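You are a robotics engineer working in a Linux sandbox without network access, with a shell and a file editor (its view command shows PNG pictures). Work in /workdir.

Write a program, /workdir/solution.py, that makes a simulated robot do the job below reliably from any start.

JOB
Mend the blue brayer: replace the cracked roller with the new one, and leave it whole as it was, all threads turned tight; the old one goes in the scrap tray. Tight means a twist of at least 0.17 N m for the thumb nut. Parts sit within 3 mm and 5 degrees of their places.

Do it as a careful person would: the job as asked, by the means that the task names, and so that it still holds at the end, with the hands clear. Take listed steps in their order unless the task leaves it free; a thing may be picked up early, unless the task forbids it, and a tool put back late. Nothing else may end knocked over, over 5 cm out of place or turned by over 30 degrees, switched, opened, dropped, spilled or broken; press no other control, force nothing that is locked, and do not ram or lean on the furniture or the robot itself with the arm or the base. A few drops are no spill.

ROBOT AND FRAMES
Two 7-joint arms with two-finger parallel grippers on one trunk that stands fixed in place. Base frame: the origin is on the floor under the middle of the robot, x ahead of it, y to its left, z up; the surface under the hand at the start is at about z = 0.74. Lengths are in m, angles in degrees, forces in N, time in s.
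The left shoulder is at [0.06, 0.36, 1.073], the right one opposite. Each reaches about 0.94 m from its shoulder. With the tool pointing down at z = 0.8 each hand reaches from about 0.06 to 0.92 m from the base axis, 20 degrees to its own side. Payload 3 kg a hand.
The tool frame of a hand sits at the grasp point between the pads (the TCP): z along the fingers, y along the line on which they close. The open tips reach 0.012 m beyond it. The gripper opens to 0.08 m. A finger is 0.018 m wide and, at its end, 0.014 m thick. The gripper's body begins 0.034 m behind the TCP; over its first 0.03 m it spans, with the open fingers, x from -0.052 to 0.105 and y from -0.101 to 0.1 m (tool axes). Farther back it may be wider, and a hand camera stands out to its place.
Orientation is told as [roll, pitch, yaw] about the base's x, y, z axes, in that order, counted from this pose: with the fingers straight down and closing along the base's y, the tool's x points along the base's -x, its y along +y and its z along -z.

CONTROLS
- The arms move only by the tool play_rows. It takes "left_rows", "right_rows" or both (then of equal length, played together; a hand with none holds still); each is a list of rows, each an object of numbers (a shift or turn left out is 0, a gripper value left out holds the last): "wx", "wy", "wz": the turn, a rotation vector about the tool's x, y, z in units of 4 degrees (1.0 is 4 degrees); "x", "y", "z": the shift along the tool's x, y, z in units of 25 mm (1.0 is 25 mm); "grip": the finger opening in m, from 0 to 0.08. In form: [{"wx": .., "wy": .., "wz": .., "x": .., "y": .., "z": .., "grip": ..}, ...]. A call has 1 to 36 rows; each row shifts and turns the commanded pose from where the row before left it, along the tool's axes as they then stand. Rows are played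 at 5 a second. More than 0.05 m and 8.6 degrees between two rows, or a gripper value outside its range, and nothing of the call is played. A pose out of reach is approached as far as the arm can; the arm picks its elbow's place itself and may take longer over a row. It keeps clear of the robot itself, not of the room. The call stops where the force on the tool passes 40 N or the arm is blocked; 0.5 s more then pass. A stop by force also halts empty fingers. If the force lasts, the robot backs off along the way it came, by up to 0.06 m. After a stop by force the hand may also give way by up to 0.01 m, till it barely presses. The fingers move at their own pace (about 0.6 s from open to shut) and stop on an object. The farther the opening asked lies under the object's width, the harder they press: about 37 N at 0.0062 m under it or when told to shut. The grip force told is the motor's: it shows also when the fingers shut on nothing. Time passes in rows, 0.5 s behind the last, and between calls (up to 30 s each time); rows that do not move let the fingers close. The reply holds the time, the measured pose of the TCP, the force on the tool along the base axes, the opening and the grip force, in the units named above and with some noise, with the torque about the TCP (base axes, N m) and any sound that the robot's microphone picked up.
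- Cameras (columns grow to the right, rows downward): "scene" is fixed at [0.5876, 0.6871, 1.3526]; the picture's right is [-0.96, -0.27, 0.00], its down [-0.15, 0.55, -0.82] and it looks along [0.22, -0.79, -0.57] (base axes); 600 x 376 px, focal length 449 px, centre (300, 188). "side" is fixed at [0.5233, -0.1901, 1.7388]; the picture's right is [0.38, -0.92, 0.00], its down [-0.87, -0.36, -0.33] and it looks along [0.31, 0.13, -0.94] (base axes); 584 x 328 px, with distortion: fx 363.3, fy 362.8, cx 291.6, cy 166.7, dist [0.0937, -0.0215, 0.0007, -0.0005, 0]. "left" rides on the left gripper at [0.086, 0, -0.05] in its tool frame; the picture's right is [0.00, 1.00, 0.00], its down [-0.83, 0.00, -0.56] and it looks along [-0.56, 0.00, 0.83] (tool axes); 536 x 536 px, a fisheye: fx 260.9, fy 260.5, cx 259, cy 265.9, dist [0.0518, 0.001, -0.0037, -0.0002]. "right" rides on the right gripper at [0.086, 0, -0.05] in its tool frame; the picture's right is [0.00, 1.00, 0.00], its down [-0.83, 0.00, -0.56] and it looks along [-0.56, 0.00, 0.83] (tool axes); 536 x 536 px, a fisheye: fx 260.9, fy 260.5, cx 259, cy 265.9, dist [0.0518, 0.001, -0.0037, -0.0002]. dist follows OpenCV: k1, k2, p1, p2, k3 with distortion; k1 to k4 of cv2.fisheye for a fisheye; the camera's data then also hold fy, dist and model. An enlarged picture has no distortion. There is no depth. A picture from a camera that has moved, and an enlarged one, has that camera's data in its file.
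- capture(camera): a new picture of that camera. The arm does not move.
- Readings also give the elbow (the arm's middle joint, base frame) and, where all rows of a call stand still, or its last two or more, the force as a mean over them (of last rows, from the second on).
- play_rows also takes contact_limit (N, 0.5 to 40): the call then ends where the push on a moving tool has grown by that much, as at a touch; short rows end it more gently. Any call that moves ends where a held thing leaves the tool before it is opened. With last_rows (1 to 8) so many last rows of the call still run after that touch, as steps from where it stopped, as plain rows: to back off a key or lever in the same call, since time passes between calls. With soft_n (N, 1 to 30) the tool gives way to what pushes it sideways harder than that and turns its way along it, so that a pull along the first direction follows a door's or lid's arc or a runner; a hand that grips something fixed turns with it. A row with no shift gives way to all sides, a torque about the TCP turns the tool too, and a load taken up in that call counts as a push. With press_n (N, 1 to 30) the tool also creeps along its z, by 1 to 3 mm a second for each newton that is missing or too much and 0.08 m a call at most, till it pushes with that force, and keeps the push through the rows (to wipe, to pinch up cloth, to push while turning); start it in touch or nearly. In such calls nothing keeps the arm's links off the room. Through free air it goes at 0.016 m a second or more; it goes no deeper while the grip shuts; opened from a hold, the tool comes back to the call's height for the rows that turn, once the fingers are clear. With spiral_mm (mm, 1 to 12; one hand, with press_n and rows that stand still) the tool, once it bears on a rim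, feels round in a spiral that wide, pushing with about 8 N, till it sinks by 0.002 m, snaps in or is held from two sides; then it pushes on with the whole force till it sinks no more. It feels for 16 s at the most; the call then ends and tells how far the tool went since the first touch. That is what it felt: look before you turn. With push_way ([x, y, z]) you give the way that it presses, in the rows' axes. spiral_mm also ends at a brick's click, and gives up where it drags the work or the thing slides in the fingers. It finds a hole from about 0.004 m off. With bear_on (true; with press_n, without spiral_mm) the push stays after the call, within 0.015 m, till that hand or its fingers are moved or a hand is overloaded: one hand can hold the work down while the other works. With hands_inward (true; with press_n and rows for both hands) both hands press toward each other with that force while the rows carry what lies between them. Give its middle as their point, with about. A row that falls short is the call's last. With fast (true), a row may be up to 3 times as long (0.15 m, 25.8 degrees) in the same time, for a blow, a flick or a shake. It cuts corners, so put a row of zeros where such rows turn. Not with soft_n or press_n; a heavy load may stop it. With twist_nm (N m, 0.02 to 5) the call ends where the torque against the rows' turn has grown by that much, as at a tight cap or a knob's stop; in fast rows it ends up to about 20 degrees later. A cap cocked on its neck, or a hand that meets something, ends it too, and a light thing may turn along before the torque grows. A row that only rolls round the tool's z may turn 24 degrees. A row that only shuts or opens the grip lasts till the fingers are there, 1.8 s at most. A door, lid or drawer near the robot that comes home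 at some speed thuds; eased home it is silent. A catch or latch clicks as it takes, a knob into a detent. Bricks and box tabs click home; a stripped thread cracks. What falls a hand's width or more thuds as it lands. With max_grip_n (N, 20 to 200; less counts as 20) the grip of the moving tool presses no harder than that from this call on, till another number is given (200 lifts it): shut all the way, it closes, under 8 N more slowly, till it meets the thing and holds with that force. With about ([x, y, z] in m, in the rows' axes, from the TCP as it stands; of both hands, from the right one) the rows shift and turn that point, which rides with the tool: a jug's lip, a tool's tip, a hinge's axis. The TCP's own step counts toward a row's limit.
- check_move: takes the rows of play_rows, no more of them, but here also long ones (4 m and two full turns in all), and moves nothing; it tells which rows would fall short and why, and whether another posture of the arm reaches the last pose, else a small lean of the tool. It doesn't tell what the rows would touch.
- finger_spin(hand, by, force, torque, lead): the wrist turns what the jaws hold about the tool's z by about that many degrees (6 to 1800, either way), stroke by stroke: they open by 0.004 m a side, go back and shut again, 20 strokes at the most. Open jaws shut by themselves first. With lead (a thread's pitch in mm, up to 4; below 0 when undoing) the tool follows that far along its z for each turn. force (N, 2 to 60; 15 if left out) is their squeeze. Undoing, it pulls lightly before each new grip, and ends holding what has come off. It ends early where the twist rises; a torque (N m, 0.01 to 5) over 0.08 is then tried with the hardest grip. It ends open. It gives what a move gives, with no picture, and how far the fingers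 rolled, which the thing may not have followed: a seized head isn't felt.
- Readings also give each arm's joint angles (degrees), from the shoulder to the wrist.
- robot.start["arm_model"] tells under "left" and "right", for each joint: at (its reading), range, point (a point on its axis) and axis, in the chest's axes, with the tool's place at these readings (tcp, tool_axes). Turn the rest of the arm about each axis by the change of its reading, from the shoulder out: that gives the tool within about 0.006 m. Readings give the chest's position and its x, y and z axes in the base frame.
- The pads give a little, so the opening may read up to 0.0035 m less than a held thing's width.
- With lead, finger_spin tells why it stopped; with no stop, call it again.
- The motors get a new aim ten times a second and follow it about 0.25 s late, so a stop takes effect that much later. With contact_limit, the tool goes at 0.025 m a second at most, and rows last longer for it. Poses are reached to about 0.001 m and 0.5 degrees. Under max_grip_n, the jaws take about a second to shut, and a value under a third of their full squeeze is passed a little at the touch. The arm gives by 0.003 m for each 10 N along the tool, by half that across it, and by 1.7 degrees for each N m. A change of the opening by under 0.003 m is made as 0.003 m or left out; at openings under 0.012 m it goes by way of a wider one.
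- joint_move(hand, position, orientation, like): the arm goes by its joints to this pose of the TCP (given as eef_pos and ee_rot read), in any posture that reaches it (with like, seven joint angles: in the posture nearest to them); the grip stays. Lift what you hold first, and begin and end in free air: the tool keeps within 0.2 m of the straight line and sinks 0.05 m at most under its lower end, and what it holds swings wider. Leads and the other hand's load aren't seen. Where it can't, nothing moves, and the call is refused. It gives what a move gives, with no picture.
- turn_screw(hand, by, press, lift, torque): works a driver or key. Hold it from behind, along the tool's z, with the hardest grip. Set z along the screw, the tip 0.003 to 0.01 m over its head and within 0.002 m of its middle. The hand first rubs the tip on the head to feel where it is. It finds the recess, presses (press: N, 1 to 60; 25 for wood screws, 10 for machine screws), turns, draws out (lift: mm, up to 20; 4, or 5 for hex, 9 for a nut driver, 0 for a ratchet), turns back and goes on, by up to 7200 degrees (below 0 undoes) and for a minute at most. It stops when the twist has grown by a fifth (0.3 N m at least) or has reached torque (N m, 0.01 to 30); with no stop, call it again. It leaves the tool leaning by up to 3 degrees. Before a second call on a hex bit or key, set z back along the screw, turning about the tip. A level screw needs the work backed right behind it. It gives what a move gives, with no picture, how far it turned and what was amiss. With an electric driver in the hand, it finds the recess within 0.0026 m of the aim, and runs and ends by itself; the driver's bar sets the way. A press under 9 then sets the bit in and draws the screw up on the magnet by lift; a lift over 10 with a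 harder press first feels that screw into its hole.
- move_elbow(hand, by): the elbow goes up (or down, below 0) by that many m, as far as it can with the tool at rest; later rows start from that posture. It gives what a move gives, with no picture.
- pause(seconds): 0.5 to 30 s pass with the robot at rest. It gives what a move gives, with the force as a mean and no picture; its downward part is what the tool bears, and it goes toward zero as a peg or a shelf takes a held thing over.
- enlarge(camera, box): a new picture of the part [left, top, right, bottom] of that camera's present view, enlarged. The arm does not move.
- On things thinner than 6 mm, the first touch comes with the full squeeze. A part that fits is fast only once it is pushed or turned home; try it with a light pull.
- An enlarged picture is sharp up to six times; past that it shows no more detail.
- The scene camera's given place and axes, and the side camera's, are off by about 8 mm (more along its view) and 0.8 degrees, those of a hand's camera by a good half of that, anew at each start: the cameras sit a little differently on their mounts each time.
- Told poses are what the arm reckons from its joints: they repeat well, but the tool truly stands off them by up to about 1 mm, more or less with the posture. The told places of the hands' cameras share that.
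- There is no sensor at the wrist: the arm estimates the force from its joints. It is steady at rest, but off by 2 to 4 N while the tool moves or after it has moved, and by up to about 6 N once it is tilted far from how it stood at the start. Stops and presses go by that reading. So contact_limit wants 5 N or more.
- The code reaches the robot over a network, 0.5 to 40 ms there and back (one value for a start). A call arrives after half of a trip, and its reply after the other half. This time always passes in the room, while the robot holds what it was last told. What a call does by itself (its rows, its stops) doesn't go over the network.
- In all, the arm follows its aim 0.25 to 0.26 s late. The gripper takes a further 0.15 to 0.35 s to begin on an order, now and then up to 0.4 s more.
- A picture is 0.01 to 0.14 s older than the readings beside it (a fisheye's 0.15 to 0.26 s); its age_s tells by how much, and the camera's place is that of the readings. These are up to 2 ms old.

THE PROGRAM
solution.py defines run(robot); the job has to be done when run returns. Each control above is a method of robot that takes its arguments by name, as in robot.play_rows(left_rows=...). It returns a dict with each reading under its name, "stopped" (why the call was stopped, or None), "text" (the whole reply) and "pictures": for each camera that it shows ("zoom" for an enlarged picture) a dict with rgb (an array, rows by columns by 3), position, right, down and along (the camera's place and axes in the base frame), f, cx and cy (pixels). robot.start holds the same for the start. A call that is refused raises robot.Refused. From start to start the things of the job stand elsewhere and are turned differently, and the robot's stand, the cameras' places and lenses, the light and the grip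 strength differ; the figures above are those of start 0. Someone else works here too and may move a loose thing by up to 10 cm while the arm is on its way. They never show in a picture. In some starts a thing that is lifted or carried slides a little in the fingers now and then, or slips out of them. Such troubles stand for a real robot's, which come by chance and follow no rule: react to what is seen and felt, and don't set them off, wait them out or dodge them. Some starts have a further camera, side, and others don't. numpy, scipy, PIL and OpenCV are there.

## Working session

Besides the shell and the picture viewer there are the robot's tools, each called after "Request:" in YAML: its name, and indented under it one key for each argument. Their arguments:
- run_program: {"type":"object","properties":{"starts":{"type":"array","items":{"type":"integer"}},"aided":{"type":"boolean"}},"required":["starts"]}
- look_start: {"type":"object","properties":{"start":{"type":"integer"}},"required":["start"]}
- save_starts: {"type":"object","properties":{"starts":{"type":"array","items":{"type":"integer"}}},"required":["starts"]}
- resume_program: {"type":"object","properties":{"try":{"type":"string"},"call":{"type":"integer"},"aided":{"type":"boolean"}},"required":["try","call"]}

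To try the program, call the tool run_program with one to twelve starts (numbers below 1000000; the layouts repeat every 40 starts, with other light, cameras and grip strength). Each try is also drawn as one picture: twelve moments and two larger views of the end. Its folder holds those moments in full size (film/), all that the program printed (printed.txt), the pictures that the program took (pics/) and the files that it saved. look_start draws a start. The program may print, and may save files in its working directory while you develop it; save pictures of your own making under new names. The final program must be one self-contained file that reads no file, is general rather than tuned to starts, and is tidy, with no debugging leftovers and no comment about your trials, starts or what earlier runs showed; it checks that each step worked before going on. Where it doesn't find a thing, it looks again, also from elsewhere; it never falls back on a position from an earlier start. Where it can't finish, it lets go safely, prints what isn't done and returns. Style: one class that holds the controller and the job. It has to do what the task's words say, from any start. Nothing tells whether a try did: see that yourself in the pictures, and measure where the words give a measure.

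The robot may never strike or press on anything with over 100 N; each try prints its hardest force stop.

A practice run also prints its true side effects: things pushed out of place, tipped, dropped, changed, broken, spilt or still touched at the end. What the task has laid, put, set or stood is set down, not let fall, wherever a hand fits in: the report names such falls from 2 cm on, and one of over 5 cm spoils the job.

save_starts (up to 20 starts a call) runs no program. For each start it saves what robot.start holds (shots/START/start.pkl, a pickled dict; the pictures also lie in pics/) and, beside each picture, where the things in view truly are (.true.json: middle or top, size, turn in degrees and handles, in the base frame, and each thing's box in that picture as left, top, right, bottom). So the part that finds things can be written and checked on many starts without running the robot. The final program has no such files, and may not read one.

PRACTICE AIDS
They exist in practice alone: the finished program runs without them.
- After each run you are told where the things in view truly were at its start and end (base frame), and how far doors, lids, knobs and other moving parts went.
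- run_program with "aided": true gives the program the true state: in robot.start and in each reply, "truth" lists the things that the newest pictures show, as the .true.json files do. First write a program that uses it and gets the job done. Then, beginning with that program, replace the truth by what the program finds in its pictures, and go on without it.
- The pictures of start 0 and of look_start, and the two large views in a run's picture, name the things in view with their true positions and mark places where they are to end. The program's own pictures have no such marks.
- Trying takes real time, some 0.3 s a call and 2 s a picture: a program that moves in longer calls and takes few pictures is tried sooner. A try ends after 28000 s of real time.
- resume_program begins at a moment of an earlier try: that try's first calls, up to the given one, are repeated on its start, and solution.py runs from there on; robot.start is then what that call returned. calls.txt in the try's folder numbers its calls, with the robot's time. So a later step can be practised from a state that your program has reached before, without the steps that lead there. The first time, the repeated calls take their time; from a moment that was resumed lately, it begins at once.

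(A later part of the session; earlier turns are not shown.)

```bash
cd /workdir/runs; python3 - <<'EOF'
L=[l.split() for l in open('049_start531/calls.txt')]
t=[0]+[float(l[1]) for l in L]
C=[(l[3],b-a,int(l[0])) for l,a,b in zip(L,t,t[1:])]
print(' '.join('%d:%s%.1f'%(x[2],x[0][:2].upper() if x[0]!='play_rows' else '',x[1]) for x in C[555:]))
EOF
cat 049_start531/printed.txt; cmp /workdir/solution.py /workdir/src/old/solution_final_b.py && echo SAME
```

```text
556:2.5 557:3.3 558:2.5 559:2.3 560:PA1.1 561:EN0.0 562:2.5 563:0.8 564:2.5 565:0.8 566:2.3 567:0.9 568:1.1 569:1.3 570:4.2 571:PA1.0 572:EN0.0 573:0.8 574:0.8 575:0.7 576:3.1 577:1.1 578:19.8 579:1.3 580:0.7 581:0.7 582:0.7 583:PA1.1 584:EN0.0 585:0.9 586:0.7 587:0.7 588:0.9 589:0.7 590:0.7 591:PA1.1 592:EN0.0 593:0.9 594:0.7 595:17.7 596:1.3 597:2.8 598:PA1.0 599:EN0.0 600:3.3 601:1.5 602:3.8 603:1.7 604:3.9 605:1.7 606:4.3 607:1.8 608:4.3 609:1.7 610:3.7 611:1.8 612:3.9 613:1.7 614:2.3 615:PA1.1 616:EN0.0 617:3.1 618:1.6 619:3.7 620:1.7 621:3.8 622:1.7 623:4.3 624:1.6 625:4.2 626:1.8 627:3.9 628:1.7 629:4.2 630:1.7 631:2.3 632:PA1.0 633:EN0.1 634:2.9 635:2.7 636:3.6 637:2.7 638:3.5 639:2.7 640:3.9 641:2.7 642:3.4 643:2.5 644:3.5 645:2.7 646:3.5 647:2.8 648:2.7 649:PA1.0 650:EN0.1 651:3.1 652:1.5 653:2.3 654:1.2 655:2.5 656:0.9 657:1.4 658:1.3 659:5.4 660:1.1 661:1.3 662:0.9 663:3.8 664:JO1.4 665:3.3 666:PA1.0 667:EN0.0 668:EN0.0 669:1.0 670:0.7 671:0.8 672:3.1 673:0.9 674:3.0 675:PA1.0 676:EN0.0 677:EN0.0 678:1.0 679:0.7 680:0.7 681:1.5 682:1.8 683:1.3 684:PA1.0 685:EN0.1 686:EN0.0 687:4.6
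The brayer is mended and the cracked roller lies in the scrap tray.
SAME
```

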